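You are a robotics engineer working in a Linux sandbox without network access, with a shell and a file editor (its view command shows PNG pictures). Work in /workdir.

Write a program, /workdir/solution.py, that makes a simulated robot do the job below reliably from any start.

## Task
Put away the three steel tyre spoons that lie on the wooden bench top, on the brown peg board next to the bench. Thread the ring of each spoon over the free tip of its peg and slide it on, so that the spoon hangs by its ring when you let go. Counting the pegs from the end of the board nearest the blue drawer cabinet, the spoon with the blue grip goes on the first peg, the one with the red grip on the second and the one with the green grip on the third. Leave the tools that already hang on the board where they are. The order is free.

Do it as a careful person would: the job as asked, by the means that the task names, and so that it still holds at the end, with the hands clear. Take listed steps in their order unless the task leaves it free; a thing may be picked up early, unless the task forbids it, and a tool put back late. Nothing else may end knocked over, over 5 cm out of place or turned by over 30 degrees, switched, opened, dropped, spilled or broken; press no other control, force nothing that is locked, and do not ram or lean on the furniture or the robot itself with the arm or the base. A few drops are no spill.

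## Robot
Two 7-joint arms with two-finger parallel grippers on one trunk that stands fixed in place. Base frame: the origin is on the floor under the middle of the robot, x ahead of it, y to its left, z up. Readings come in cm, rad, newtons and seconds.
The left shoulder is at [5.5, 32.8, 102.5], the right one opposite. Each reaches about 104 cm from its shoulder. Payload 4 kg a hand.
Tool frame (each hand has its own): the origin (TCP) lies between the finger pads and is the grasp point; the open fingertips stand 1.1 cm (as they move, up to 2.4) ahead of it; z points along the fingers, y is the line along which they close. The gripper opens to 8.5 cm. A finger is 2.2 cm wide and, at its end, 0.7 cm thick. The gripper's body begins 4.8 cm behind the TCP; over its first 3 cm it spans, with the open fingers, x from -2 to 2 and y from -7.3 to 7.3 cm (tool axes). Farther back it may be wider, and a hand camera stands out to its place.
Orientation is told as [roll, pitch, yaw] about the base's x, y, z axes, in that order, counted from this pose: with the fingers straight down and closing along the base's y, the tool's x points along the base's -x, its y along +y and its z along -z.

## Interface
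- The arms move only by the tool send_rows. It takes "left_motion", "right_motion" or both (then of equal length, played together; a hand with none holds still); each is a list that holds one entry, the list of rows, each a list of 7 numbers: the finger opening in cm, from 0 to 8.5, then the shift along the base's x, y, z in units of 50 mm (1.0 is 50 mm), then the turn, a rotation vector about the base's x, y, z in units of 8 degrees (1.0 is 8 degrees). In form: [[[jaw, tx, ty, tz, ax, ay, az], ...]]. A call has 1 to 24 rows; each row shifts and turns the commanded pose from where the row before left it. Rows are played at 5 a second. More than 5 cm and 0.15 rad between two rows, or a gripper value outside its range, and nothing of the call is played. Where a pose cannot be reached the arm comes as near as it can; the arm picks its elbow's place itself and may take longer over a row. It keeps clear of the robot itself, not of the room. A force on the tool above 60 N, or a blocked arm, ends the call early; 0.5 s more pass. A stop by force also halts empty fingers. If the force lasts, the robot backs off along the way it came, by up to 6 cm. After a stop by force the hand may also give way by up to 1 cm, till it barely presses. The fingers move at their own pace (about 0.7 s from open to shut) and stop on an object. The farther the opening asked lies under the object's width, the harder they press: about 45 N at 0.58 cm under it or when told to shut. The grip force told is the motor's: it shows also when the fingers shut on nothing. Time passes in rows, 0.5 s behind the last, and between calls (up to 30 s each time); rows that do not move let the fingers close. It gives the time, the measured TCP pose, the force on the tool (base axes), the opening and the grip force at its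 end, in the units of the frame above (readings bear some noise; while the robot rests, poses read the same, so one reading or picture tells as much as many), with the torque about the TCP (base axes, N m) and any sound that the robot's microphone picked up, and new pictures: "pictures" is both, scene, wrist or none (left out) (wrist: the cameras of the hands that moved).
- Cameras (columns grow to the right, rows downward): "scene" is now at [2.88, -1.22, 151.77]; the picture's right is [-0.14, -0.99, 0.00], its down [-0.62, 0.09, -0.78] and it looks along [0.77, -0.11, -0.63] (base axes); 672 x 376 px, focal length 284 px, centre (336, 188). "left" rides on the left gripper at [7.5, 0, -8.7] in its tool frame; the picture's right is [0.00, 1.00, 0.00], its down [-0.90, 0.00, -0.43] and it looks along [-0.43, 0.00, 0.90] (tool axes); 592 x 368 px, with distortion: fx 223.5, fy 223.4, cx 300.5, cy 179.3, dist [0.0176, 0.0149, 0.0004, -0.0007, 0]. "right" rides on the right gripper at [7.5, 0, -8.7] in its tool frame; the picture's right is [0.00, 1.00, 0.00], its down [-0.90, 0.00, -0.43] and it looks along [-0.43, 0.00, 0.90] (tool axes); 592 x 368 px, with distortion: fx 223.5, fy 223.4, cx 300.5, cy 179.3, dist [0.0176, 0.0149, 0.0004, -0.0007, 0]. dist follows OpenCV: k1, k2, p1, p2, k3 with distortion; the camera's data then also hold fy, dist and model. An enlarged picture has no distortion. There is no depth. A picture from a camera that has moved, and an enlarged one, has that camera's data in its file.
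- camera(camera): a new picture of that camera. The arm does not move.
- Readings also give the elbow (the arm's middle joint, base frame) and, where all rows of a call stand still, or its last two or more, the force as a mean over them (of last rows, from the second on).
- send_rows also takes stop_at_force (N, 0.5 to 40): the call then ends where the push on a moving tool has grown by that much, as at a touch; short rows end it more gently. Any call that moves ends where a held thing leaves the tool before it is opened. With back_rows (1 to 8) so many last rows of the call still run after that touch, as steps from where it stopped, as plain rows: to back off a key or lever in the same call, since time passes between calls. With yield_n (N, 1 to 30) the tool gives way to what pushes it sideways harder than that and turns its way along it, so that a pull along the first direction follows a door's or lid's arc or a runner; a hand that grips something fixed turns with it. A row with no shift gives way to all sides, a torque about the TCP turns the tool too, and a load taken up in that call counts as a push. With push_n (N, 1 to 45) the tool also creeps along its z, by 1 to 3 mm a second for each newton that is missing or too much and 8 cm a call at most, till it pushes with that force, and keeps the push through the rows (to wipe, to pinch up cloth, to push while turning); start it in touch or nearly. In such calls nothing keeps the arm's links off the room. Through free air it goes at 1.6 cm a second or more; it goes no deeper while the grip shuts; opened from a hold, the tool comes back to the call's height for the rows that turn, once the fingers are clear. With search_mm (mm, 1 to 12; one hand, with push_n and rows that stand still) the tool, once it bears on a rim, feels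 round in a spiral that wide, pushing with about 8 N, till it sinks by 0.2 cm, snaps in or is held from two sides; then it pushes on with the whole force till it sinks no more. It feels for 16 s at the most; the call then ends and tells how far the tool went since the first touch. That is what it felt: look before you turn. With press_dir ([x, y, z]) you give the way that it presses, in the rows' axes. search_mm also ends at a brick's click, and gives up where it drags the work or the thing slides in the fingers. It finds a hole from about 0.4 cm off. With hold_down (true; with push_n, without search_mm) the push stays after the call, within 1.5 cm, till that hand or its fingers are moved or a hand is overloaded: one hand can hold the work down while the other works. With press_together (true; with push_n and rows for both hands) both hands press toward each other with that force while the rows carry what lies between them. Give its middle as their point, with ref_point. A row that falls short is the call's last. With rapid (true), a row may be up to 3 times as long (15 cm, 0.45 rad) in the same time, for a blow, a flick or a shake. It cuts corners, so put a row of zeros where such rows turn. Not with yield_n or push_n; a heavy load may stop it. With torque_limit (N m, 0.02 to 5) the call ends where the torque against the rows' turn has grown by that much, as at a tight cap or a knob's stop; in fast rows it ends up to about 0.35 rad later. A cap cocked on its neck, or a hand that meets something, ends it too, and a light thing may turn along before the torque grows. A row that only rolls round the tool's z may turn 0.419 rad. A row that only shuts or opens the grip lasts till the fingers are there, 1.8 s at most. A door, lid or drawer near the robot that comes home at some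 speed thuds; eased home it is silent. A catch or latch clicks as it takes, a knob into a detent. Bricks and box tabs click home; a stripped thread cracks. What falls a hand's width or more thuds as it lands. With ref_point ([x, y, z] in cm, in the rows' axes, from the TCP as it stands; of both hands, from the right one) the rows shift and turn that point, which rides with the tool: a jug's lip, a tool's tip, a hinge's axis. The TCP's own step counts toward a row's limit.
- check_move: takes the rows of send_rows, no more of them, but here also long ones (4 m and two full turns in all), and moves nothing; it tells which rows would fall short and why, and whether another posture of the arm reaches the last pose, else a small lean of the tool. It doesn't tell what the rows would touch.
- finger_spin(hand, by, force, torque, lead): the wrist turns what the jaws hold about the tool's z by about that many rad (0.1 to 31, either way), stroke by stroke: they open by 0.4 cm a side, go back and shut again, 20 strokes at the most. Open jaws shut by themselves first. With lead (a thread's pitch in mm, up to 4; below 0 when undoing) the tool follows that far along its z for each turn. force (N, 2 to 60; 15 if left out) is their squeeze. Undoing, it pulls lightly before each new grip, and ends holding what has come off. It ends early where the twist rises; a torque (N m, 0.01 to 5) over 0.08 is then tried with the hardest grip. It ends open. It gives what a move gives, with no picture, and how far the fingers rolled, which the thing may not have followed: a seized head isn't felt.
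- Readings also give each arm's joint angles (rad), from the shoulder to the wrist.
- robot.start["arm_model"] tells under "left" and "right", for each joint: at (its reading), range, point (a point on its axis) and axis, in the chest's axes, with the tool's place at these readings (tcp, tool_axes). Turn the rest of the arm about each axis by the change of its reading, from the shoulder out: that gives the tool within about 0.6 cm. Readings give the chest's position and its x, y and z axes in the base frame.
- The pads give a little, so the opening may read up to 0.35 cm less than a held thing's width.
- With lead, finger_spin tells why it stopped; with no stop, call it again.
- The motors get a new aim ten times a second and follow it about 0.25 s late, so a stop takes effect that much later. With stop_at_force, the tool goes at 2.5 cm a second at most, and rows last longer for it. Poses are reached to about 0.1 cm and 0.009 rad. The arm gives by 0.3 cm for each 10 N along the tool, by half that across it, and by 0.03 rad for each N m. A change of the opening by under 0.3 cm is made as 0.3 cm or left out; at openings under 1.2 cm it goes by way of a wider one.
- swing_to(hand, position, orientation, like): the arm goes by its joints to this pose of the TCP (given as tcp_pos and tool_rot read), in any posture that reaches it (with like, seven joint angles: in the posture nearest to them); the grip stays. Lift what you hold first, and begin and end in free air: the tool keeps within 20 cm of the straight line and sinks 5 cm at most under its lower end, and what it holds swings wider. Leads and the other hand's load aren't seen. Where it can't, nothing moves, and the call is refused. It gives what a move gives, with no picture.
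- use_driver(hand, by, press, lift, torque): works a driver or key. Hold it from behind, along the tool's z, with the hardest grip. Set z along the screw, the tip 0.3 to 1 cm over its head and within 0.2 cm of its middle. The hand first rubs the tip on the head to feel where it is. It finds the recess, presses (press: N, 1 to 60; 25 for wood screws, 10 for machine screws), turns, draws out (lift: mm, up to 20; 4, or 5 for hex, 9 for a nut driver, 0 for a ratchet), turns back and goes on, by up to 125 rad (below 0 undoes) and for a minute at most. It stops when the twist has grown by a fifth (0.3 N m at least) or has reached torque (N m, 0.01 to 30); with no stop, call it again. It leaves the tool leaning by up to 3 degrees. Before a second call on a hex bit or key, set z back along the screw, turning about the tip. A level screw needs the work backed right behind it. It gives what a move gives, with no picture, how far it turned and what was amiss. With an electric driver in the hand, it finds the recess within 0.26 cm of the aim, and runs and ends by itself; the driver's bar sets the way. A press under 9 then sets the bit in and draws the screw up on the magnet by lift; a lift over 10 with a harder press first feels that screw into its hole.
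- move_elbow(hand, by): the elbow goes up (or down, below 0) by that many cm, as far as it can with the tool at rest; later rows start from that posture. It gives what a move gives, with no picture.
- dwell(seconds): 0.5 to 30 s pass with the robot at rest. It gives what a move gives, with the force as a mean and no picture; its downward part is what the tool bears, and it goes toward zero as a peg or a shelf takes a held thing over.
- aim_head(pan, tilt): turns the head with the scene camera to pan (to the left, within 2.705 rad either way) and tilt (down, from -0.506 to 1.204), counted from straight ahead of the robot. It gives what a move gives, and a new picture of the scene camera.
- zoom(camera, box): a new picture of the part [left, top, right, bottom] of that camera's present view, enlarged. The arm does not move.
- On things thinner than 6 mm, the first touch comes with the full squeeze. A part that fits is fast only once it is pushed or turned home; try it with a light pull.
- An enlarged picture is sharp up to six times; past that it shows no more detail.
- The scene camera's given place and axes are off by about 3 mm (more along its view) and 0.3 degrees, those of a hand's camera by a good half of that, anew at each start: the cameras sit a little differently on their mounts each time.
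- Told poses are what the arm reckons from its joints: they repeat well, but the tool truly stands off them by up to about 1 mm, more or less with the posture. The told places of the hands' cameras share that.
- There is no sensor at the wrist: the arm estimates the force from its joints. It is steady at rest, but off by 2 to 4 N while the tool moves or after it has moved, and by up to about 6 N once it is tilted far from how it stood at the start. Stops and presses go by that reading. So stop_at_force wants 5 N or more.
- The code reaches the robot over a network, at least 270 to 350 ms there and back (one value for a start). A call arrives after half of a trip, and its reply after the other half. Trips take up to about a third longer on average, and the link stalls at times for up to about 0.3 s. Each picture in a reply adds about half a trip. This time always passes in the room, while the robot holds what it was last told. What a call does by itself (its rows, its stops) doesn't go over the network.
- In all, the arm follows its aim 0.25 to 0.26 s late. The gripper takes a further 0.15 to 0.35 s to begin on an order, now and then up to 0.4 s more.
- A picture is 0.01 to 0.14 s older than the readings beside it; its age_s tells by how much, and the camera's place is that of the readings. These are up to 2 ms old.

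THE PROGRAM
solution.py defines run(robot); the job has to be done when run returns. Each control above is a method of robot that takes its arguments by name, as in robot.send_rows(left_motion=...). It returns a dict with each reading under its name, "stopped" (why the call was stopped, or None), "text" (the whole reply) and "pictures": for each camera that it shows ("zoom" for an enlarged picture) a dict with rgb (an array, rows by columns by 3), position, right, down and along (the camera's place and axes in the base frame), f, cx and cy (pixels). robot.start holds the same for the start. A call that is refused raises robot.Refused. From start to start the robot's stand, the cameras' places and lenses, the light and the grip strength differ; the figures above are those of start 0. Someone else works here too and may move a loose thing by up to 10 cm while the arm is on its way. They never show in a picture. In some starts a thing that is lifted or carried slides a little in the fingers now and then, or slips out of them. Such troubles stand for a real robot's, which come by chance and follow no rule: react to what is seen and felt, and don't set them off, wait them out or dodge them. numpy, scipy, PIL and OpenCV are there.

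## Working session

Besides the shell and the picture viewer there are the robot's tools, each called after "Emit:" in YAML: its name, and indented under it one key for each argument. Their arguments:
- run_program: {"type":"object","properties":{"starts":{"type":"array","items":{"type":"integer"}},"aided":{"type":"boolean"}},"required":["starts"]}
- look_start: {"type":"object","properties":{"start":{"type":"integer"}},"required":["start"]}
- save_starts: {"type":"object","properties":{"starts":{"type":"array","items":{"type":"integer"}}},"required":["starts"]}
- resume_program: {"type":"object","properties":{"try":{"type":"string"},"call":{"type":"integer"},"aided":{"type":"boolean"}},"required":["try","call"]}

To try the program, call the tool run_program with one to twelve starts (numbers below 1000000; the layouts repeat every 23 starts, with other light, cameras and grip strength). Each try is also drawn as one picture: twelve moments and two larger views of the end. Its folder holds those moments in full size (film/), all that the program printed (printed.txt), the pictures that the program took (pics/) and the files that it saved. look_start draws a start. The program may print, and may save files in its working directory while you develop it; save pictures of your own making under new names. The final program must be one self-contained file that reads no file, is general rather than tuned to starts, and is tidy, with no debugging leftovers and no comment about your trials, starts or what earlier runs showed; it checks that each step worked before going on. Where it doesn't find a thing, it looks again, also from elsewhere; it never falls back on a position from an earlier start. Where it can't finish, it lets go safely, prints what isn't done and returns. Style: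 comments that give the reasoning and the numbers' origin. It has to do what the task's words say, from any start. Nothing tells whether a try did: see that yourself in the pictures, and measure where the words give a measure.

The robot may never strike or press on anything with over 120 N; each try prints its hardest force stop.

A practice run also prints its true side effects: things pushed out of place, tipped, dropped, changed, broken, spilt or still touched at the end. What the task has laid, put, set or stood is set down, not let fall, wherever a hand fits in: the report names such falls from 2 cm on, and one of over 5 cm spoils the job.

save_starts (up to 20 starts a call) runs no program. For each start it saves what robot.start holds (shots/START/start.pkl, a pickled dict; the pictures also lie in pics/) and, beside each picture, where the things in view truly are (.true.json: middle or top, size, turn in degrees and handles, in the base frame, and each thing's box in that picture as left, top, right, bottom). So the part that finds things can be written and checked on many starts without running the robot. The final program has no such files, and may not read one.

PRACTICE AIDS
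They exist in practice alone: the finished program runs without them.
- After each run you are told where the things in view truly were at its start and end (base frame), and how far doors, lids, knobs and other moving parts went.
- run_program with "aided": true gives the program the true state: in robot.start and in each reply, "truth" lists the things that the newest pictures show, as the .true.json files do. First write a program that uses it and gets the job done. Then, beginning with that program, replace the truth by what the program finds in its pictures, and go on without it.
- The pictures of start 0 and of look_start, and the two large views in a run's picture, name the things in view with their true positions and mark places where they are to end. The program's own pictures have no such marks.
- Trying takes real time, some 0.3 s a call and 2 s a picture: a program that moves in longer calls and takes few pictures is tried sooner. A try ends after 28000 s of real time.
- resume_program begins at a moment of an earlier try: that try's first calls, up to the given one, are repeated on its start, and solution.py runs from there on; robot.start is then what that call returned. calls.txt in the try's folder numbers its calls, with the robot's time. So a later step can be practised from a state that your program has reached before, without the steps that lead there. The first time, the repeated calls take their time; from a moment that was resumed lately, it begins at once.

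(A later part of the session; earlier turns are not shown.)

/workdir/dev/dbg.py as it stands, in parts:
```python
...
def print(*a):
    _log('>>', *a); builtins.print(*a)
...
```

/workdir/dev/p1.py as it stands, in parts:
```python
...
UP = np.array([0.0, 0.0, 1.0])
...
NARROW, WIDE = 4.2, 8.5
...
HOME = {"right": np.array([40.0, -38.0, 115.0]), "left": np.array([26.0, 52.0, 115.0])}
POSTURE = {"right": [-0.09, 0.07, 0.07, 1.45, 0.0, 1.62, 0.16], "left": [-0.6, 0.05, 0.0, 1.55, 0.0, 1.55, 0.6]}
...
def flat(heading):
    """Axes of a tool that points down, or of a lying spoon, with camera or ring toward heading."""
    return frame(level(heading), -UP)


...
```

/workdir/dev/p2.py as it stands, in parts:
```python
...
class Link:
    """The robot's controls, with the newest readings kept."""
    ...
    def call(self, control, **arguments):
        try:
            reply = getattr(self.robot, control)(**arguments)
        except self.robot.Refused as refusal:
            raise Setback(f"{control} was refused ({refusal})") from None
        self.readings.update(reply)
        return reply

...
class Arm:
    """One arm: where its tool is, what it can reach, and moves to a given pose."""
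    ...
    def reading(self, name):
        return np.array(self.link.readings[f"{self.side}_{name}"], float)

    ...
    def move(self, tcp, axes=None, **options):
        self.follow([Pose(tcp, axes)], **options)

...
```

```bash
cd /workdir && sed -n 1,420p dev/p2.py
```

```text
# --------------------------------------------------------------------------------------- motion

class Setback(Exception):
    """A step didn't work out; the text says how."""


class Blocked(Setback):
    """A step can't work as things lie now, so there is no use in trying it again at once."""


class Missed(Setback):
    """The ring didn't find the peg, which may not be quite where it was measured."""


class Link:
    """The robot's controls, with the newest readings kept."""

    def __init__(self, robot):
        self.robot = robot
        self.readings = dict(robot.start)

    def call(self, control, **arguments):
        try:
            reply = getattr(self.robot, control)(**arguments)
        except self.robot.Refused as refusal:
            raise Setback(f"{control} was refused ({refusal})") from None
        self.readings.update(reply)
        return reply

    def view(self, control, picture, **arguments):
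        return View(self.call(control, **arguments)["pictures"][picture])


class Arm:
    """One arm: where its tool is, what it can reach, and moves to a given pose."""

    ZERO_AXES = np.diag([-1.0, 1.0, -1.0])      # the tool's axes when roll, pitch and yaw read zero

    def __init__(self, link, side):
        self.link, self.side, self.jaw = link, side, WIDE
        model = link.readings["arm_model"][side]
        shoulder, elbow, wrist = np.array(model["point"])[[1, 3, 5]]
        self.shoulder = link.readings["chest position"] + shoulder @ np.array(link.readings["chest axes"])
        # 1.5 short of the stretched arm leaves the elbow bent by 0.4 rad.
        self.span = np.linalg.norm(elbow - shoulder) + np.linalg.norm(wrist - elbow) - 1.5
        self.hand_length = np.linalg.norm(model["tcp"] - wrist)

    def reading(self, name):
        return np.array(self.link.readings[f"{self.side}_{name}"], float)

    @property
    def tcp(self):
        return self.reading("tcp_pos")

    @property
    def axes(self):
        return Rotation.from_euler("xyz", self.reading("tool_rot")).as_matrix() @ self.ZERO_AXES

    @property
    def holding(self):
        """Whether something keeps the shut jaws apart; the grip force shows on nothing too."""
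        return self.jaw == 0 and self.reading("opening") > 0.3

    def is_at(self, tcp, axes):
        return np.linalg.norm(self.tcp - tcp) < 1.0 and np.trace(self.axes.T @ axes) > 2.99

    def outward(self, tcp):
        return heading_of(tcp - self.shoulder)

    def twist(self, pose):
        """The camera's heading, counted from the arm's own. The last joint gives 3.05 to either side."""
        return wrap(heading_of(pose.axes[:, 1]) + np.pi / 2 - self.outward(pose.tcp))

    def spare_reach(self, tcp):
        """How much farther out than tcp the tool could stand, pointing down."""
        wrist = tcp + self.hand_length * UP - self.shoulder
        return np.sqrt(max(self.span ** 2 - wrist[2] ** 2, 0)) - np.linalg.norm(wrist[:2])

    def within_reach(self, tcp):
        return tcp + min(self.spare_reach(tcp), 0) * level(self.outward(tcp))

    def look(self):
        return self.link.view("camera", self.side, camera=self.side)

    def _send(self, steps, **options):
        """Play rows of shifts and rotation vectors. Gives the reason if they are stopped."""
        for part in np.array_split(steps, -(-len(steps) // 24)):
            rows = np.column_stack([np.full(len(part), self.jaw), part[:, :3] / 5, np.degrees(part[:, 3:]) / 8])
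            stopped = self.link.call("send_rows", **{f"{self.side}_motion": [rows.tolist()]}, **options)["stopped"]
            if stopped:
                return stopped
        return None

    def _steps(self, start, goal, step):
        """A straight way with an even change of heading and pitch, eased so as not to jerk a load."""
        def angles(pose):
            return np.array([self.outward(pose.tcp) + self.twist(pose), pitch_of(pose.axes)])

        shift = goal.tcp - start.tcp
        change = np.zeros(2) if goal.axes is None else angles(goal) - angles(start)
        count = int(max(np.linalg.norm(shift) / step, np.linalg.norm(change) / 0.12)) + 2      # 0.15 is the limit
        shares = np.minimum(np.minimum(np.arange(count), np.arange(count)[::-1]) + 1, 2.0)
        shares /= shares.sum()
        way = [start.axes] + [pitched(*pair) for pair in angles(start) + np.outer(np.cumsum(shares), change)]
        turns = Rotation.from_matrix([after @ before.T for before, after in zip(way, way[1:])]).as_rotvec()
        return np.column_stack([np.outer(shares, shift), turns])

    def follow(self, poses, step=3.5, guard=None):
        """Go through the poses by step cm a row, giving up at a push of guard newtons."""
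        starts = [Pose(self.tcp, self.axes)] + poses
        steps = np.vstack([self._steps(start, goal, step) for start, goal in zip(starts, poses)])
        stopped = self._send(steps) if guard is None else self._send(steps, stop_at_force=guard)
        if stopped:
            raise Setback(f"a move was stopped ({stopped})")
        if np.linalg.norm(self.tcp - poses[-1].tcp) > 1.0:
            raise Setback(f"the {self.side} hand fell short of its aim")

    def move(self, tcp, axes=None, **options):
        self.follow([Pose(tcp, axes)], **options)

    def sink(self, depth, step, force=6):
        """Go down until the tool touches, and tell if it did. 6 N is just above the reading's drift."""
        steps = self._steps(Pose(self.tcp, self.axes), Pose(self.tcp - depth * UP, None), step)
        return self._send(steps, stop_at_force=force) is not None

    def set_jaw(self, opening):
        """Open or shut. The still rows let the squeeze build up, or a freed spoon come to rest."""
        self.jaw = opening
        self._send(np.zeros((3, 6)))

    def take_posture(self):
        """Go home in the working posture. Rows leave the elbow to drift toward the joints' limits."""
        angles = Rotation.from_matrix(flat(0.0) @ self.ZERO_AXES).as_euler("xyz")
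        for higher in range(6):
            if np.abs(self.reading("joint angles") - POSTURE[self.side]).max() < 0.4:
                return
            home = HOME[self.side] + higher * UP
            try:
                self.link.call("swing_to", hand=self.side, position=home.tolist(), orientation=angles.tolist(),
                               like=POSTURE[self.side])
            except Setback:
                # The planner may find no way from one pose and yet find one from another.
                with suppress(Setback):
                    self.move(home, flat(0.0))
        raise Setback(f"the {self.side} arm didn't get to its working posture")


# ------------------------------------------------------------------------------------------ job

def grip_middle(spoon):
    return spoon.ring - spoon.axes[:, 0] * (GRIP_FROM + GRIP_TO) / 2


def grasp_point(spoon, hold):
    return spoon.ring - hold * spoon.axes[:, 0] + PAD_AHEAD * UP


def tilt_of(held):
    """How far a spoon, given in the tool's axes, has tipped with its blade away from the hand."""
    return np.arctan2(-held.axes[2, 0], held.axes[0, 0])


def pad_depth(held):
    """How far ahead of the TCP such a spoon passes between the pads."""
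    return held.ring[2] + held.ring[0] * np.tan(tilt_of(held))


def outline_shows(shares):
    """Whether a lying spoon fits the picture. On the rag the ring has to stand in for the grip's sides."""
    return shares["end"] > 0.4 and max(shares["side"], shares["ring"]) > 0.5


def lying_spoon(view, colour, heights):
    """The lying spoon with its pose refined by its outline, or None."""
    spoon = find_spoon(view, colour, heights)
    if spoon is None:
        return None
    height_leeway = 0.1 + (heights[1] - heights[0]) / 4
    spoon, shares = fit_spoon(view, colour, spoon, np.array([2, 2, height_leeway, 0.01, 0.01, 0.2]))
    return Spoon(spoon.ring, flat(heading_of(spoon.axes[:, 0]))) if outline_shows(shares) else None


class Job:
    """The steps of the job, and what has been found out about the room so far."""

    def __init__(self, robot):
        self.link = Link(robot)
        self.right, self.left = Arm(self.link, "right"), Arm(self.link, "left")
        self.waiting = list(PEG_OF)     # the spoons not yet seen to hang
        self.height = None              # of a lying spoon's middle
        self.felt = False               # whether that height is known by touch
        self.cabinets = None
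        self.mid_bench = None           # the place over which spoons are stood up
        self.pegs = []
        self.colour = None              # of the spoon being dealt with
        self.held = None                # its last known pose in the tool's axes
        self.seated = None              # its depth between the pads in a sound grasp
        self.most_creep = MOST_CREEP

    # ---- stations

    def at_board(self, arm):
        return pitch_of(arm.axes) > 1.0 and np.linalg.norm(arm.tcp - FRONT) < np.linalg.norm(arm.tcp - self.mid_bench)

    def go_home(self, arm):
        """Bring an empty hand to its place beside the bench, pointing down with the camera ahead."""
        if self.at_board(arm):
            self.go_front()
        elif not arm.is_at(HOME[arm.side], flat(0.0)):
            # Up first: by 4 to clear a spoon between the fingers, then to 13 for all else on the bench.
            for lift in (4, 13):
                height = self.height + PAD_AHEAD + lift
                if arm.tcp[2] < height - 2:
                    arm.move(arm.within_reach(np.r_[arm.tcp[:2], height]))
            with suppress(Setback):
                arm.move(HOME[arm.side], flat(0.0))
        arm.take_posture()

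    def go_front(self):
        """Bring the right hand to its place before the board, pointing ahead with the camera on top."""
        axes = pitched(0.0, np.pi / 2 + LEAN)
        if not self.right.is_at(FRONT, axes):
            self.right.move(FRONT, axes)

    # ---- looking

    def look_down(self, pan):
        return self.link.view("aim_head", "scene", pan=pan, tilt=0.95)

    def locate(self, colour):
        """Find a spoon on the bench with the head, or failing that with the hand from above."""
        heights = (65.0, 105.0) if self.height is None else (self.height,) * 2      # at first, any work bench
        for pan in PANS:
            view = self.look_down(pan)
            spoon = find_spoon(view, colour, heights)
            if spoon is not None:
                # Enlarged four times, the grip's size gives its distance to about a centimetre.
                size = np.array(view.rgb.shape[1::-1])
                corner = np.clip(view.pixels(grip_middle(spoon)) - size / 8, 0, size * 0.75).astype(int)
                box = np.r_[corner, corner + size // 4].tolist()
                spoon = lying_spoon(self.link.view("zoom", "zoom", camera="scene", box=box), colour, heights)
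            if spoon is not None:
                return spoon
        self.right.take_posture()
        # Tipped by 0.45 the hand's camera looks straight down, and takes in the bench's whole depth.
        for sideways in (15.0, 35.0, 55.0):
            self.right.move(HOME["right"] + [0, sideways, -3], pitched(0.0, 0.45))
            spoon = lying_spoon(self.right.look(), colour, heights)
            if spoon is not None:
                break
        self.right.move(HOME["right"], flat(0.0))
        return spoon

    def survey_bench(self):
        """Measure the bench by the spoons on it, and settle their order."""
        seen = {colour: self.locate(colour) for colour in PEG_OF}
        grips = {colour: grip_middle(spoon) for colour, spoon in seen.items() if spoon is not None}
        if not grips:
            raise Setback("no spoon is to be seen on the bench")
        shoulder, middle = self.right.shoulder, np.mean(list(grips.values()), axis=0)
        self.height = middle[2]
        for pan in PANS:
            self.cabinets = find_cabinets(self.look_down(pan), middle)
            if self.cabinets is not None:
                break
        else:
            raise Setback("the bench's far edge is not to be seen")
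        # About halfway across the bench, which is 40 deep before the cabinets, and so far from the shoulder
        # that the level hand (31 long) and the folded arm (25) fit in between.
        toward = self.cabinets.toward
        ahead = self.cabinets.distance - 23 - shoulder @ toward
        place = shoulder + ahead * toward + np.sqrt(max(58 ** 2 - ahead ** 2, 0)) * np.cross(UP, toward)
        self.mid_bench = np.r_[place[:2], FRONT[2]]
        # Farthest first: a spoon that slips out falls away from the robot, and so onto bare wood.
        self.waiting.sort(key=lambda colour: -np.linalg.norm(grips.get(colour, shoulder) - shoulder))

    def views_about(self, tcp, inward, sideways, upward):
        """Pictures from four corners about tcp. Rows of like pegs need the change of height to match up."""
        views = []
        for side, up in ((-1, -1), (-0.7, 1), (1, 0.7), (0.7, -1)):
            self.right.move(tcp + side * sideways * np.cross(UP, inward) + up * upward * UP, upright(inward))
            views.append(self.right.look())
        return views

    def survey_pegs(self):
        """Find the row of pegs from afar, then count and measure its first three from nearby."""
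        self.go_front()
        # The camera looks 25 degrees down, and the tips' end faces look up: so from above.
        for heading, offset in ((0.0, [0, 0, 10]), (0.0, [5, -10, 4]), (-0.6, [0, -12, 14]), (0.3, [0, 8, 18])):
            views = self.views_about(FRONT + offset, level(heading), 7.0, 4.0)
            row, _ = find_pegs(views, 35.0, self.mid_bench)
            if row:
                break
        else:
            raise Setback("the row of pegs was not found")
        first, spacing = row[0], row[1].tip - row[0].tip
        # Seen from beyond the second peg, the first tip would show against the wall, so the views keep
        # between the two. Later ones go a peg back, in case the row's beginning was missed from afar.
        for standoff, place in ((9.0, 0.4), (12.0, 0.2), (9.0, -0.6), (12.0, -1.0)):
            views = self.views_about(first.tip + place * spacing - standoff * first.inward, first.inward, 5.0, 3.0)
            row, begins = find_pegs(views, standoff + 10.0, self.mid_bench)
            gaps = np.linalg.norm(np.diff([peg.tip for peg in row[:3]], axis=0), axis=-1)
            # A repeated survey may only refine the first, since hung spoons hide pegs and upset the count.
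            agrees = all(np.linalg.norm(new.tip - old.tip) < 3 for new, old in zip(row, self.pegs))
            if begins and agrees and len(row) >= 3 and np.ptp(gaps) < 0.15 * gaps.min():
                self.pegs = row[:3]
                return
        raise Setback("the first three pegs of the board were not found")

    def look_in_hand(self, arm):
        """Measure anew how the spoon sits in the fingers."""
        for _ in range(2):
            view = arm.look()
            if not arm.holding:
                raise Setback("it slipped out of the fingers")
            spoon = held_spoon(view, self.colour, arm.tcp, arm.axes)
            if spoon is not None:
                self.held = Spoon((spoon.ring - arm.tcp) @ arm.axes, arm.axes.T @ spoon.axes)
                return
        raise Setback("its grip no longer shows between the pads")

    def check_hold(self):
        """Measure the spoon in the right hand, and make sure it can still be hung as it sits there."""
        self.look_in_hand(self.right)
        # With the ring under 4 from the pads, fingers and peg would come within a centimetre or two.
        if abs(tilt_of(self.held)) > MOST_TILT or not 4.0 < self.held.ring[0] < 11.0:
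            raise Setback("it has slid too far in the fingers")

    def hangs(self, colour):
        """Whether the spoon shows upright before the board, with its ring round its peg's rod."""
        peg = self.pegs[PEG_OF[colour]]
        axes = upright(peg.inward)
        rest = peg.tip - (TIP_RISE + HOLE_RADIUS - PEG_RADIUS) * UP
        self.right.jaw = WIDE
        for sideways in (0.0, 2.0):
            self.right.move(rest - 8 * peg.inward - 6 * UP + sideways * axes[:, 1], axes)
            view = self.right.look()
            for depth in (4.5, 2.5, 6.5):
                guess = Spoon(rest + depth * peg.inward, axes)
                spoon, shares = fit_spoon(view, colour, guess, np.array([0.5, 0.5, 2, 0.1, 0.05, 0.05]))
                miss = (spoon.ring - rest) @ axes
                if min(shares.values()) > 0.5 and np.hypot(*miss[:2]) < 0.6 and TIP_RUN < miss[2] < PEG_LENGTH:
                    return True
        return False

    # ---- at the bench

    def room(self, arm, spoon, hold):
        """The least of the hand's gap to the drawers' knobs, the arm's spare reach and its spare twist."""
        tcp = grasp_point(spoon, hold)
        front = np.max((tcp + HAND_OUTLINE @ spoon.axes.T) @ self.cabinets.toward)
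        return min(self.cabinets.distance - KNOB_DEPTH - front, arm.spare_reach(tcp + 4 * UP) + 1.5,
                   10 * (3.05 - abs(arm.twist(Pose(tcp, spoon.axes)))))

    def best_hold(self, arm, spoon, holds):
        """The head's picture is off by up to a centimetre at the cabinets; twice that is kept free."""
        return next((hold for hold in holds if self.room(arm, spoon, hold) > 2.0), None)

    def still_there(self, arm, spoon):
        """The spoon's pose from close above; someone may have moved it while the hand came down."""
        seen, shares = fit_spoon(arm.look(), self.colour, spoon, np.array([0.5, 0.5, 0.2, 0.01, 0.01, 0.05]))
        if not outline_shows(shares) or np.linalg.norm(seen.ring - spoon.ring) > 0.7:
            raise Setback("it no longer lies where it did")
        return Spoon(seen.ring, flat(heading_of(seen.axes[:, 0])))

    def grasp(self, arm, spoon, hold):
        """Come down on a lying spoon, looking on the way, and shut the fingers on it."""
        self.go_home(arm)
        arm.jaw = NARROW
        for _ in range(3):
            # The farther down the shaft, the higher the camera has to be to take in the whole grip.
            arm.move(arm.within_reach(grasp_point(spoon, hold) + max(12, hold) * UP), spoon.axes)
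            expected, spoon = spoon, lying_spoon(arm.look(), self.colour, (self.height - 4, self.height + 4))
            if spoon is None:
                raise Setback("it doesn't show under the hand")
            if self.room(arm, spoon, hold) < 0.5:
                raise Setback("it now lies where this grasp has no room")
            if np.linalg.norm(spoon.ring - expected.ring) < 2.5:
                break
        # At 2 above the grasp the fingertips still clear anything that lies flat on the bench.
        arm.move(grasp_point(spoon, hold) + 2 * UP, spoon.axes, guard=15)
        spoon = self.still_there(arm, spoon)
        arm.move(grasp_point(spoon, hold) + 1.2 * UP, spoon.axes)
        # A grip is only 1 thick and the picture has its height to 0.5, so the bench is found by touch.
        touched = arm.sink(3.4, 0.2)
        height = arm.tcp[2] - TIPS_AHEAD + GRIP_HALF
        if not touched or height > spoon.ring[2] + 0.9:
            raise Setback("the fingertips didn't meet the bench beside it")
        self.height, self.felt = min(height, self.height) if self.felt else height, True
        arm.move(arm.tcp + TIPS_LIFT * UP)
        spoon = self.still_there(arm, spoon)
        self.held = Spoon((spoon.ring - arm.tcp) @ arm.axes, np.eye(3))
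        # A finger that came down on something else holds the spoon that much nearer its tip.
        self.seated = pad_depth(self.held) - (height - self.height)
        arm.set_jaw(0.0)
        if not SHAFT_WIDTH - 0.4 < arm.reading("opening") < GRIP_WIDTH + 0.4:
            arm.set_jaw(NARROW)
            raise Setback("the fingers didn't shut on it")

    def way_up(self):
        """Poses over mid-bench from flat to upright and on up. Until the spoon is upright its blade
        keeps 4 above the wood, so that it hasn't far to fall if it leaves the fingertips."""
        heading = self.right.outward(self.mid_bench)
        overhang, tilt = BLADE_END[self.colour] - self.held.ring[0], max(tilt_of(self.held), 0)
        poses = []
        for pitch in (0.0, 1.0, np.pi / 2 + LEAN):
            height = self.height + 4 + PAD_AHEAD * np.cos(pitch) + overhang * np.sin(min(pitch + tilt, np.pi / 2))
            poses.append(Pose(np.r_[self.mid_bench[:2], height], pitched(heading, pitch)))
        return poses + [Pose(self.mid_bench, poses[-1].axes)]

    def stand_up(self):
        """Lift the grasped spoon and turn it upright while it is still over the bench.

        Held flat, it leaves the fingertips if it slides by a centimetre. Upright, it slides lengthwise
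        and its ring is too wide to pass the fingers, so only in that pose is it carried over the floor.
        """
        low, *rest = self.way_up()
        self.right.move(self.right.tcp + 4 * UP, step=1.5)
```

```bash
cd /workdir && sed -n 420,900p dev/p2.py
```

```text
        self.right.move(self.right.tcp + 4 * UP, step=1.5)
        # Heading outward, the hand tips in the arm's own plane and the wrist needn't spin round.
        self.right.move(*low)
        self.right.follow(rest)
        self.check_hold()
        if pad_depth(self.held) - self.seated > self.most_creep:
            # The limit eases, lest a camera that reads deep should turn down every grasp.
            self.most_creep += 0.05
            raise Setback("it sits too near the fingertips")

    def set_down(self, arm):
        """Lower the flat spoon onto what is under it and let go. A drooping blade just swivels up."""
        above = arm.tcp[2] - self.height - PAD_AHEAD
        if above < 1.5 or not arm.sink(above - 0.8, 1.0, force=15):
            arm.sink(2.0, 0.2)
        arm.set_jaw(NARROW)

    def lay_back(self, arm):
        """Put the held spoon back on the bench, retracing the way up from wherever it has got to."""
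        if self.at_board(arm):
            self.go_front()
        if pitch_of(arm.axes) > 0.1:
            try:
                self.look_in_hand(arm)
            except Setback:
                # Behind the pads it is hidden, and hangs by its ring with nearly its whole length.
                self.held = Spoon(np.array([1.0, 0.0, 0.0]), np.eye(3))
            arm.follow([pose for pose in self.way_up()[::-1] if pitch_of(pose.axes) < pitch_of(arm.axes) + 0.1])
        self.set_down(arm)

    def draw_out(self, spoon):
        """Press on the nearer end of a spoon that lies close by the drawers, and draw it 6 away from them."""
        toward = self.cabinets.toward
        spots = spoon.ring - np.outer([GRIP_FROM + 2, BLADE_END[self.colour] - 6], spoon.axes[:, 0])
        if self.cabinets.distance - np.max(spots @ toward) > 15:
            raise Blocked("neither hand can reach it where it lies")
        # Tipped by 0.7, the hand has its camera right over the fingertips, whose lower edge presses.
        axes = pitched(heading_of(toward), 0.7)
        tcp = spots[np.argmin(spots @ toward)] + GRIP_HALF * UP - axes @ [-1.1, 0, TIPS_AHEAD + TIPS_LIFT]
        in_reach = self.right.spare_reach(tcp - self.right.hand_length * (axes[:, 2] + UP)) > 3
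        arm = self.right if in_reach else self.left
        self.go_home(self.right)
        arm.move(tcp - 10 * toward + 10 * UP, axes)
        arm.set_jaw(0.0)
        arm.move(tcp + 1.5 * UP, guard=15)
        # A touch higher up than the spoon would be on a knob, and to pull at that would open a drawer.
        if arm.sink(3.0, 0.2) and arm.tcp[2] < tcp[2] + 0.7:
            arm.follow([Pose(arm.tcp - 0.3 * UP, axes), Pose(arm.tcp - 0.3 * UP - 6 * toward, axes)], step=1.0)
        arm.follow([Pose(arm.tcp + UP, axes), Pose(tcp - 10 * toward + 10 * UP, axes)])
        arm.set_jaw(NARROW)
        self.go_home(arm)

    def shift(self, spoon):
        """Move a spoon to mid-bench if it lies too near the drawers, too far left or the wrong way round."""
        for arm in (self.right, self.left):
            hold = self.best_hold(arm, spoon, HOLDS_TO_SHIFT)
            if hold:
                break
        else:
            self.draw_out(spoon)
            return
        self.go_home(self.right)
        self.grasp(arm, spoon, hold)
        # A centimetre and a half clears the bench and the other spoons, and stays under the knobs.
        arm.move(arm.tcp + 1.5 * UP, step=1.0)
        heading = self.right.outward(self.mid_bench)
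        place = self.mid_bench + (HOLDS_TO_HANG[0] - hold) * level(heading)
        arm.move(np.r_[place[:2], arm.tcp[2] + 1], flat(heading), step=2.0)
        self.set_down(arm)
        self.go_home(arm)

    def pick(self):
        """Find the spoon and take it with the right hand as it has to be held for hanging."""
        for _ in range(5):
            spoon = self.locate(self.colour)
            if spoon is None:
                raise Blocked("it isn't to be seen on the bench")
            hold = self.best_hold(self.right, spoon, HOLDS_TO_HANG)
            if hold:
                self.grasp(self.right, spoon, hold)
                return
            self.shift(spoon)
        raise Setback("it couldn't be brought within reach")

    def clear_away(self):
        """Whatever state a step ended in: leave the hands empty and off the bench."""
        for arm in (self.left, self.right):
            # The spoon may slip out on its way down, too; that ends the move, and the rest is done anew.
            for _ in range(3):
                try:
                    if arm.holding:
                        self.lay_back(arm)
                    if arm.jaw < NARROW:
                        arm.set_jaw(NARROW)
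                    self.go_home(arm)
                    break
                except Setback as setback:
                    print(f"While clearing the {arm.side} hand: {setback}")
            else:
                raise Setback(f"the {arm.side} hand couldn't be cleared")

    # ---- at the board

    def bring_ring(self, peg, place, lean=LEAN, **options):
        """Put the ring's middle at place with the spoon leaning so much, however it sits in the fingers."""
        axes = pitched(heading_of(peg.inward), np.pi / 2 + lean - tilt_of(self.held))
        self.right.move(place - axes @ self.held.ring, axes, **options)

    def ring_miss(self, peg, place):
        """Where the ring is from place: upward, sideways and toward the board."""
        return (self.right.tcp + self.right.axes @ self.held.ring - place) @ upright(peg.inward)

    def thread(self, peg):
        """Pass the ring over the peg's tip, slide it to the middle of the rod and lower it onto it."""
        # Sinking as it goes in, the hole passes the tip dead centre and then clears the rod by 0.4.
        passage = 2.0 * peg.inward - TIP_RISE / 2 * UP
        before, behind = peg.tip - passage, peg.tip + passage
        middle = peg.tip - TIP_RISE * UP + PEG_LENGTH / 2 * peg.inward
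        play = HOLE_RADIUS - PEG_RADIUS
        self.bring_ring(peg, before - 6.0 * peg.inward)
        self.check_hold()
        for _ in range(5):
            self.bring_ring(peg, before, step=1.5)
            self.check_hold()
            if np.hypot(*self.ring_miss(peg, before)[:2]) < play / 3:
                break
        else:
            raise Setback("its ring couldn't be lined up with the peg")
        # Whether or not a push ends this move, the picture decides: a ring that meets the tip may also
        # tip back in the fingers unfelt.
        with suppress(Setback):
            self.bring_ring(peg, behind, step=0.5, guard=7)
        self.check_hold()
        miss = self.ring_miss(peg, behind)
        if np.hypot(*miss[:2]) > play + 0.4 or miss[2] < -1.0:
            raise Missed("its ring didn't go over the peg's tip")
        self.bring_ring(peg, middle, lean=0.0, step=0.5, guard=10)
        borne = self.right.sink(play + 0.7, 0.1)
        self.look_in_hand(self.right)
        miss = self.ring_miss(peg, middle - play * UP)
        if np.hypot(*miss[:2]) > (0.6 if borne else 0.35) or abs(miss[2]) > 2.5:
            raise Missed("its ring didn't come to rest on the peg")

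    def unthread(self, peg):
        """Draw the held spoon back from the board, lifting its ring over the tip if it is on the peg."""
        with suppress(Setback):
            self.look_in_hand(self.right)
        miss = self.ring_miss(peg, peg.tip - TIP_RISE / 2 * UP)
        if miss[2] > -0.5:
            self.right.move(self.right.tcp - upright(peg.inward)[:, :2] @ miss[:2], step=0.3)
        if miss[2] > -5.0:
            self.right.move(self.right.tcp - (miss[2] + 5.0) * peg.inward, step=0.5, guard=15)

    def hang(self):
        """Carry the upright spoon to its peg, thread it, let go and see that it hangs."""
        peg = self.pegs[PEG_OF[self.colour]]
        self.go_front()
        try:
            self.thread(peg)
        except Setback as setback:
            if self.right.holding:
                self.unthread(peg)
                raise
            # It may have come loose with its ring already on the peg.
            print(f"{self.colour} spoon: {setback}")
        self.right.set_jaw(NARROW)
        self.right.move(self.right.tcp - 4 * peg.inward, step=1.0)
        if not self.hangs(self.colour):
            raise Setback("it doesn't hang on its peg")
        self.waiting.remove(self.colour)
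        self.go_front()

    # ---- the whole

    def put_away(self, colour):
        """Hang one spoon, beginning afresh from a new look at the bench after each setback."""
        self.colour = colour
        # Many attempts are allowed, since a spoon left lying at mid-bench would be in the others' way.
        for _ in range(20):
            try:
                self.pick()
                self.stand_up()
                self.hang()
                return
            except Setback as setback:
                print(f"{colour} spoon: {setback}")
                self.clear_away()
                if isinstance(setback, Blocked):
                    return
                if isinstance(setback, Missed):
                    with suppress(Setback):
                        self.survey_pegs()
                    self.go_front()

    def do(self):
        """Survey bench and board, hang the spoons, and look the row over once more at the end."""
        # The left hand only helps out. It first draws back from the drawers, as a swing needs room.
        self.left.move(HOME["left"])
        self.left.take_posture()
        self.right.take_posture()
        self.survey_bench()
        self.survey_pegs()
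        self.go_front()
        order = list(self.waiting)
        # A spoon that is hidden or hemmed in gets its turn again when the others are off the bench.
        for _ in order:
            tried = list(self.waiting)
            for colour in tried:
                self.put_away(colour)
            self.go_front()
            self.waiting = [colour for colour in order if not self.hangs(colour)]
            self.go_front()
            if self.waiting in ([], tried):
                break


def run(robot):
    job = Job(robot)
    try:
        job.do()
    except Setback as setback:
        print(f"Giving up: {setback}")
        if job.colour is not None:
            with suppress(Setback):
                job.clear_away()
    for colour in PEG_OF:
        print(f"Not done: the {colour} spoon is not on its peg." if colour in job.waiting
              else f"The {colour} spoon hangs on peg {PEG_OF[colour] + 1}.")
```

```bash
cd /workdir && cat dev/build.sh && ls dev runs
```

```text
#!/bin/sh
cd /workdir
if [ "$1" = clean ]; then cat dev/p1.py dev/p2.py > solution.py; else cat dev/p1.py dev/p2.py dev/dbg.py $2 > solution.py; fi
python3 -c "import ast;ast.parse(open('solution.py').read())"
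dev:
build.sh
caught.py
dbg.py
e1.py
e2.py
final_candidate.py
geo.py
kin.py
land.py
lg.sh
lib0.py
mont.py
p1.py
p1_v1.py
p1_v3.py
p1_v4.py
p1_v5.py
p2.py
p2_v1.py
p2_v3.py
p2_v4.py
p2_v5.py
quiet.py
slips.py
t1.py
t2.py
t3.py
t4.py
x1.py
x2.py
x3.py
x4.py

runs:
002_start1
003_start0
004_start0
005_start1
005_start2
005_start3
005_start4
005_start5
005_start6
005_start7
005_start9
007_start4
008_start4
009_start11
009_start2
009_start3
009_start5
009_start6
009_start7
009_start8
009_start9
010_start11
010_start7
010_start8
011_start11
011_start7
012_start11
012_start3
012_start4
013_start11
013_start4
014_start0
015_start11
015_start12
015_start13
015_start14
015_start15
015_start3
015_start4
015_start8
016_start1
017_start11
017_start13
017_start14
017_start16
017_start17
017_start18
017_start4
017_start8
018_start17
019_start17
020_start40
020_start41
020_start46
020_start57
020_start63
020_start72
020_start85
020_start91
021_start1003
021_start12345
021_start23000
021_start2417
021_start3890
021_start48211
021_start5126
021_start7741
021_start77702
021_start9058
022_start12345
```

```bash
cd /workdir && cat dev/dbg*.py 2>/dev/null | head -120; cat dev/x4.py; ls runs/021_start9058; sed -n 100,130p runs/021_start9058/calls.txt | cut -c1-220; cat runs/021_start9058/printed.txt
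```

```text
# ---- development wrapper
import pickle, builtins, time as _time, traceback
_run = run
def _log(*a):
    with open('log.txt', 'a') as f: builtins.print(*a, file=f)
def print(*a):
    _log('>>', *a); builtins.print(*a)
np.set_printoptions(precision=2, suppress=True, linewidth=170)
def _trace(cls, name):
    f = getattr(cls, name)
    static = isinstance(cls.__dict__[name], staticmethod)
    def g(*a, **k):
        r = f(*a, **k)
        out = r
        if isinstance(r, Spoon): out = ('ring', r.ring, 'u', r.axes[:, 0].round(3))
        _log('   ', name, [x for x in a if isinstance(x, (str, float))], '->', out)
        return r
    setattr(cls, name, staticmethod(g) if static else g)
for _n in ('locate', 'hangs', 'still_there', 'ring_miss', 'best_hold'): _trace(Job, _n)
_lih = Job.look_in_hand
def _l(self, arm):
    _lih(self, arm); _log('    in_hand', self.held.ring, 'tilt %.1f' % np.degrees(tilt_of(self.held)), 'creep %.2f' % (pad_depth(self.held) - self.seated))
Job.look_in_hand = _l
_ls = lying_spoon
def lying_spoon(*a):
    r = _ls(*a); _log('    lying', a[1], r and (r.ring, r.axes[:, 0])); return r
_sb = Job.survey_bench
def _s(self):
    _sb(self); _log('    bench', self.height, self.cabinets, self.mid_bench, self.waiting)
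Job.survey_bench = _s
_fp = find_pegs
def find_pegs(*a):
    r = _fp(*a); _log('    pegs', [p.tip for p in r[0]], r[0][0].inward if r[0] else '', r[1]); return r
_call = Link.call
def _c(self, control, **k):
    r = _call(self, control, **k)
    self.n = getattr(self, 'n', 0) + 1
    h = 'left' if 'left_motion' in k or k.get('hand') == 'left' or k.get('camera') == 'left' else 'right'
    R = self.readings
    _log(self.n, control, h[0], R['time'], R[h + '_tcp_pos'], 'F', R[h + '_contact_force'], 'w', R[h + '_opening'], R[h + '_grip_force'], 'q', np.array(R[h + '_joint angles']), (r.get('stopped') or '')[:110],
         [l for l in r['text'].split('\n') if 'sound' in l or 'hear' in l or 'microph' in l] or '')
    if r.get('pictures'):
        pickle.dump({**R, **r}, open('%03d.pkl' % self.n, 'wb'))
    return r
Link.call = _c

def run(robot):
    from PIL import Image
    link = Link(robot)
    print(list(link.readings))
    if 'arm_model' not in link.readings: link.readings['arm_model'] = pickle.load(open('/workdir/shots/0/start.pkl','rb'))['arm_model']
    arm = Arm(link, 'right'); arm.jaw = 0.0
    mid = np.array([44.6, 10.0, 132.0]); h = arm.outward(mid)
    poses = []
    for pitch in (0.0, 1.0, np.pi / 2 + LEAN):
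        poses.append(Pose(np.r_[mid[:2], 86.55 + 4 + PAD_AHEAD * np.cos(pitch) + 28.5 * np.sin(min(pitch, np.pi / 2))], pitched(h, pitch)))
    poses = [p for p in poses[::-1] if p.tcp[2] < arm.tcp[2] + 0.5]
    starts = [Pose(arm.tcp, arm.axes)] + poses
    steps = np.vstack([arm._steps(a, b, 3.5) for a, b in zip(starts, poses)])
    print('at', arm.tcp, pitch_of(arm.axes), arm.reading('opening'), len(steps))
    link.call('aim_head', pan=0.1, tilt=0.8); arm.look()
    for part in np.array_split(steps, 8):
        r = arm._send(part); print(arm.tcp, round(pitch_of(arm.axes), 2), arm.reading('opening'), r)
        arm.look(); link.call('camera', camera='scene')
calls.txt
film
film.png
pics
printed.txt
solution.py
100 212.7 s send_rows
101 215.4 s send_rows
102 216.6 s send_rows
103 217.0 s camera
104 219.2 s send_rows
105 220.8 s send_rows
106 225.9 s send_rows
107 230.5 s send_rows
108 232.5 s send_rows
109 238.3 s send_rows
110 239.9 s send_rows
111 241.4 s send_rows
112 242.9 s send_rows
113 244.4 s send_rows
114 246.0 s send_rows
115 247.6 s send_rows
116 249.0 s send_rows
117 250.5 s send_rows
118 252.1 s send_rows
119 253.6 s send_rows
120 255.2 s send_rows
121 268.1 s swing_to
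122 269.4 s aim_head
123 269.9 s zoom
124 271.6 s send_rows
125 275.8 s send_rows
126 277.8 s send_rows
127 284.0 s send_rows
128 287.8 s send_rows
129 290.6 s send_rows
130 292.8 s send_rows
green spoon: a move was stopped (stopped in row 16 (right hand): the held thing left the tool; the commanded pose is now the measured one)
While clearing the right hand: the right arm didn't get to its working posture
green spoon: a move was stopped (stopped in row 7 (right hand): the held thing left the tool; the commanded pose is now the measured one)
green spoon: a move was stopped (stopped in row 8 (right hand): the held thing left the tool; the commanded pose is now the measured one)
green spoon: a move was stopped (stopped in row 4 (right hand): the held thing left the tool; the commanded pose is now the measured one)
The blue spoon hangs on peg 1.
The red spoon hangs on peg 2.
The green spoon hangs on peg 3.
```

```bash
cd /workdir && cat > dev/x5.py <<'EOF'

def run(robot):
    link = Link(robot)
    arm = Arm(link, 'right'); arm.jaw = NARROW
    def show(tag): print(tag, arm.tcp, arm.reading('tool_rot'), 'q', arm.reading('joint angles'), 'elbow', arm.reading('elbow'))
    print(np.array(link.readings['arm_model']['right']['range']))
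    show('start')
    angles = Rotation.from_matrix(flat(0.0) @ Arm.ZERO_AXES).as_euler("xyz")
    try: arm.move(HOME['right'], flat(0.0))
    except Setback as s: print(s)
    show('home')
    for k in range(3):
        try:
            r = link.call('swing_to', hand='right', position=(HOME['right'] + k * UP).tolist(), orientation=angles.tolist(), like=POSTURE['right']); print(r['text']); break
        except Setback as s: print(s)
        show('after')
    show('end')
EOF
dev/build.sh dbg dev/x5.py
```

```text
(no output)
```

Emit:
resume_program:
  try: "021_start9058"
  call: 108

```text
start 9058: the program ran to its end; ended at 253 s after 2 calls; force stops 0; side effects: none; picture: runs/023_start9058/film.png
truly, at the start (base frame, cm): kart tyre spoon middle [33.0, 1.9, 86.5], turned 0.0 degrees; third peg top [80.9, -54.1, 138.3], turned -90.0 degrees; kart tyre spoon middle [40.9, 22.0, 86.5], turned 90.0 degrees; second peg top [80.9, -45.5, 138.3], turned -90.0 degrees; kart tyre spoon middle [48.6, -3.0, 86.5], turned 90.0 degrees; first peg top [80.9, -36.9, 138.3], turned -90.0 degrees; shop rag middle [40.8, 40.2, 86.1], its own corners [[50.7, 29.8, 86.1], [51.3, 49.5, 86.1], [31.4, 50.2, 86.1], [30.8, 30.5, 86.1]], 100% lying open; green valve cap drawer middle [75.3, 31.5, 114.5], slid to 0.0 (shut 0.0, open 14.0); snap-in stem drawer middle [75.3, 31.5, 106.0], slid to 0.0 (shut 0.0, open 14.0); black valve cap drawer middle [75.3, 45.0, 114.5], slid to 0.0 (shut 0.0, open 14.0); seventy millimetre extension drawer middle [75.3, 45.0, 106.0], slid to -0.0 (shut 0.0, open 14.0); black bolt drawer middle [75.3, 31.5, 97.5], slid to 0.0 (shut 0.0, open 14.0); silver valve cap drawer middle [75.3, 18.0, 114.5], slid to 0.0 (shut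 0.0, open 14.0); clamp-in stem drawer middle [75.3, 18.0, 106.0], slid to 0.0 (shut 0.0, open 14.0); chrome bolt drawer middle [75.3, 45.0, 97.5], slid to 0.0 (shut 0.0, open 14.0); wheel stud middle [74.9, 17.1, 98.1], turned -83.0 degrees
truly, at the end (base frame, cm): kart tyre spoon middle [54.2, 18.3, 86.5], turned 134.0 degrees; kart tyre spoon middle [81.1, -45.5, 127.1], turned 90.0 degrees; kart tyre spoon middle [81.3, -36.9, 125.9], turned 90.0 degrees; shop rag middle [40.8, 40.2, 86.1], its own corners [[50.7, 29.8, 86.1], [51.3, 49.5, 86.1], [31.4, 50.2, 86.1], [30.8, 30.5, 86.1]], 100% lying open; hub ring middle [38.0, 79.7, 86.5], turned -90.0 degrees
truly, parts that move: green valve cap drawer slides from 0 (shut) to 140 (open) mm: 0 at the start, 0 to 0 on the way, 0 at the end; snap-in stem drawer slides from 0 (shut) to 140 (open) mm: 0 at the start, 0 to 0 on the way, 0 at the end; black valve cap drawer slides from 0 (shut) to 140 (open) mm: 0 at the start, 0 to 0 on the way, 0 at the end; seventy millimetre extension drawer slides from 0 (shut) to 140 (open) mm: -0 at the start, -0 to -0 on the way, -0 at the end; black bolt drawer slides from 0 (shut) to 140 (open) mm: 0 at the start, 0 to 0 on the way, 0 at the end; silver valve cap drawer slides from 0 (shut) to 140 (open) mm: 0 at the start, 0 to 0 on the way, 0 at the end; clamp-in stem drawer slides from 0 (shut) to 140 (open) mm: 0 at the start, 0 to 0 on the way, 0 at the end; chrome bolt drawer slides from 0 (shut) to 140 (open) mm: 0 at the start, 0 to 0 on the way, 0 at the end
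[[-3.05  3.05]
 [-2.2   2.2 ]
 [-3.05  3.05]
 [ 0.03  2.53]
 [-3.05  3.05]
 [-2.04  2.04]
 [-3.05  3.05]]
start [ 45.2    9.46 111.15] [ 0.12  1.53 -2.2 ] q [ 1.43  0.45  0.78  2.41  0.13 -1.17 -0.35] elbow [  9.4  -14.69 140.19]
home [ 39.93 -37.93 115.1 ] [-0.01 -0.    3.14] q [ 1.88 -0.55  1.29  1.48 -2.6  -1.8   2.64] elbow [ 13.51 -53.19 138.6 ]
time: 252.3
left_tcp_pos: [25.99, 51.99, 115.0]
left_tool_rot: [0.0, 0.002, -3.14]
left_contact_force: [0.1, -0.5, -0.2]
left_torque: [0.1, -0.05, -0.1]
left_opening: 8.51
left_grip_force: 0.0
left_joint angles: [-0.75, -0.093, 0.014, 1.614, 0.0, 1.62, 0.763]
left_elbow: [2.8, 30.7, 144.4]
right_tcp_pos: [40.04, -38.03, 115.02]
right_tool_rot: [-0.003, 0.0, 3.14]
right_contact_force: [2.3, 4.1, -0.4]
right_torque: [-0.55, 0.42, 0.08]
right_opening: 4.23
right_grip_force: 0.1
right_joint angles: [0.016, 0.068, 0.187, 1.456, -0.016, 1.62, 0.168]
right_elbow: [9.0, -33.5, 144.5]
chest position: [-0.01, 0.01, 102.49]
chest axes: [[1.0, 0.0, 0.0], [0.0, 1.0, 0.0], [0.0, 0.0, 1.0]]
head pan, tilt: [0.099, 0.949]
end [ 40.04 -38.03 115.02] [-0.    0.    3.14] q [ 0.02  0.07  0.19  1.46 -0.02  1.62  0.17] elbow [  9.  -33.5 144.5]
```

```bash
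cd /workdir
cat runs/021_start12345/printed.txt; wc -l runs/021_start12345/calls.txt; ls runs/021_start12345/pics | grep png | tr '\n' ' '; echo; cat runs/022_start12345/printed.txt | cut -c1-200; head -3 runs/022_start12345/calls.txt; cat runs/021_start5126/printed.txt; cat /tmp/t5.py
```

```text
blue spoon: a move was stopped (stopped in row 4 (right hand): the held thing left the tool; the commanded pose is now the measured one)
blue spoon: a move was stopped (stopped in row 8 (right hand): the held thing left the tool; the commanded pose is now the measured one)
green spoon: its grip no longer shows between the pads
While clearing the right hand: a move was stopped (stopped in row 6 (right hand): the held thing left the tool; the commanded pose is now the measured one)
green spoon: it isn't to be seen on the bench
green spoon: it isn't to be seen on the bench
The blue spoon hangs on peg 1.
The red spoon hangs on peg 2.
Not done: the green spoon is not on its peg.
196 runs/021_start12345/calls.txt
000_left.png 000_right.png 000_scene.png 006_scene.png 007_zoom.png 008_scene.png 009_zoom.png 010_scene.png 011_zoom.png 012_scene.png 016_right.png 018_right.png 020_right.png 023_right.png 025_right.png 028_right.png 030_right.png 032_right.png 035_scene.png 036_zoom.png 040_right.png 044_right.png 049_right.png 057_right.png 061_right.png 063_right.png 066_right.png 070_right.png 074_right.png 077_scene.png 078_zoom.png 082_right.png 085_right.png 089_right.png 097_scene.png 098_zoom.png 100_right.png 103_right.png 107_right.png 116_scene.png 117_zoom.png 119_right.png 121_right.png 126_right.png 133_right.png 137_right.png 139_right.png 141_right.png 143_right.png 147_right.png 151_right.png 153_scene.png 154_zoom.png 157_right.png 160_right.png 164_right.png 170_right.png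 173_right.png 174_right.png 175_right.png 177_right.png 179_right.png 180_right.png 187_scene.png 188_scene.png 189_scene.png 191_right.png 193_right.png 195_right.png 200_right.png 202_right.png 204_right.png 206_right.png 208_scene.png 209_scene.png 210_scene.png 213_right.png 215_right.png 217_right.png 222_right.png 224_right.png 226_right.png 228_right.png 
['stopped', 'text', 'time', 'left_tcp_pos', 'left_tool_rot', 'left_contact_force', 'left_torque', 'left_opening', 'left_grip_force', 'left_joint angles', 'left_elbow', 'right_tcp_pos', 'right_tool_rot
at [ 44.67   9.91 123.63] 1.7135034365881763 3.11 20
[ 44.62  10.   118.91] 1.71 3.64 None
[ 44.73  10.06 118.14] 1.42 0.0 None
[ 44.71  10.   117.04] 1.19 0.0 stopped in row 2 (right hand): the held thing left the tool; the commanded pose is now the measured one
[ 44.72  10.01 112.98] 0.97 0.0 None
[ 44.42   9.94 110.38] 0.72 0.0 None
[ 45.09  10.78 109.82] 0.58 0.0 stopped in row 2 (right hand): the force on the tool passed its limit at 70 N (the readings are from after the stop); the commanded pose is now the measured one
[ 44.97  10.8  108.58] 0.37 0.0 None
[ 45.51  11.36 108.37] 0.31 0.0 stopped in row 2 (right hand): the force on the tool passed its limit at 82 N (the readings are from after the stop); the commanded pose is now the measured one
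1 2.3 s send_rows
2 11.9 s swing_to
3 20.8 s swing_to
red spoon: it no longer lies where it did
blue spoon: a move was stopped (stopped in row 13 (right hand): the held thing left the tool; the commanded pose is now the measured one)
blue spoon: it doesn't show under the hand
blue spoon: it doesn't show under the hand
blue spoon: it doesn't show under the hand
blue spoon: it doesn't show under the hand
blue spoon: it doesn't show under the hand
blue spoon: it doesn't show under the hand
blue spoon: it doesn't show under the hand
blue spoon: it doesn't show under the hand
green spoon: a move was stopped (stopped in row 9 (right hand): the held thing left the tool; the commanded pose is now the measured one)
The blue spoon hangs on peg 1.
The red spoon hangs on peg 2.
The green spoon hangs on peg 3.
import sys,json,cv2,numpy as np
sys.path.insert(0,'/workdir')
import solution as S
d='runs/021_start5126/pics/'
def V(n):
    j=json.load(open(d+n+'.json')); j['rgb']=cv2.imread(d+n+'.png')[...,::-1].copy(); return S.View(j)
for n in (134,139,144,149,154,159,164,169,174):
    v=V(f'{n}_right'); g=S.find_spoon(v,'blue',(82.5,90.5))
    out=None
    if g is not None:
        sp,sh=S.fit_spoon(v,'blue',g,np.array([2,2,2.1,.01,.01,.2])); out=(g.ring.round(1),sp.ring.round(1),{k:round(x,2) for k,x in sh.items()})
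    print(n,out)
v=V('134_right'); m=(S.tint(v.log,'blue')>S.TINT_LIMIT['blue']).astype(np.uint8)*255
cv2.imwrite('/tmp/a.png',np.hstack([cv2.imread(d+'134_right.png'),np.dstack([m]*3)]))
```

```bash
cd /workdir && python3 - <<'EOF'
import cv2, numpy as np, json
d='runs/021_start12345/pics/'
ims=[]
for n in ('170_right','173_right','174_right','179_right','187_scene','189_scene'):
    im=cv2.resize(cv2.imread(d+n+'.png'),(592,368)); cv2.putText(im,n,(5,20),0,0.6,(0,255,255),2); ims.append(im)
cv2.imwrite('/tmp/a.png',np.vstack([np.hstack(ims[:3]),np.hstack(ims[3:])]))
EOF
sed -n 140,162p runs/021_start12345/calls.txt; tail -30 runs/022_start12345/calls.txt | head -12; ls runs/022_start12345/pics | grep png | tr '\n' ' '
```

```text
140 293.2 s send_rows
141 293.5 s camera
142 297.8 s send_rows
143 300.4 s send_rows
144 300.8 s camera
145 301.4 s camera
146 302.0 s camera
147 302.6 s camera
148 305.3 s send_rows
149 305.7 s camera
150 306.3 s camera
151 311.2 s send_rows
152 315.4 s send_rows
153 317.4 s send_rows
154 323.1 s send_rows
155 326.0 s swing_to
156 327.3 s aim_head
157 329.6 s aim_head
158 332.3 s aim_head
159 335.1 s send_rows
160 335.5 s camera
161 338.7 s send_rows
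162 339.0 s camera
148 305.3 s send_rows
149 305.7 s camera
150 306.3 s camera
151 311.2 s send_rows
152 312.7 s aim_head
153 313.2 s camera
154 314.8 s send_rows
155 315.2 s camera
156 315.7 s camera
157 317.4 s send_rows
158 317.7 s camera
159 318.2 s camera
185_scene.png 186_right.png 188_right.png 189_scene.png 191_right.png 192_scene.png 194_right.png 195_scene.png 197_right.png 198_scene.png 200_right.png 201_scene.png 203_right.png 204_scene.png 206_right.png 207_scene.png 209_right.png 210_scene.png 
```

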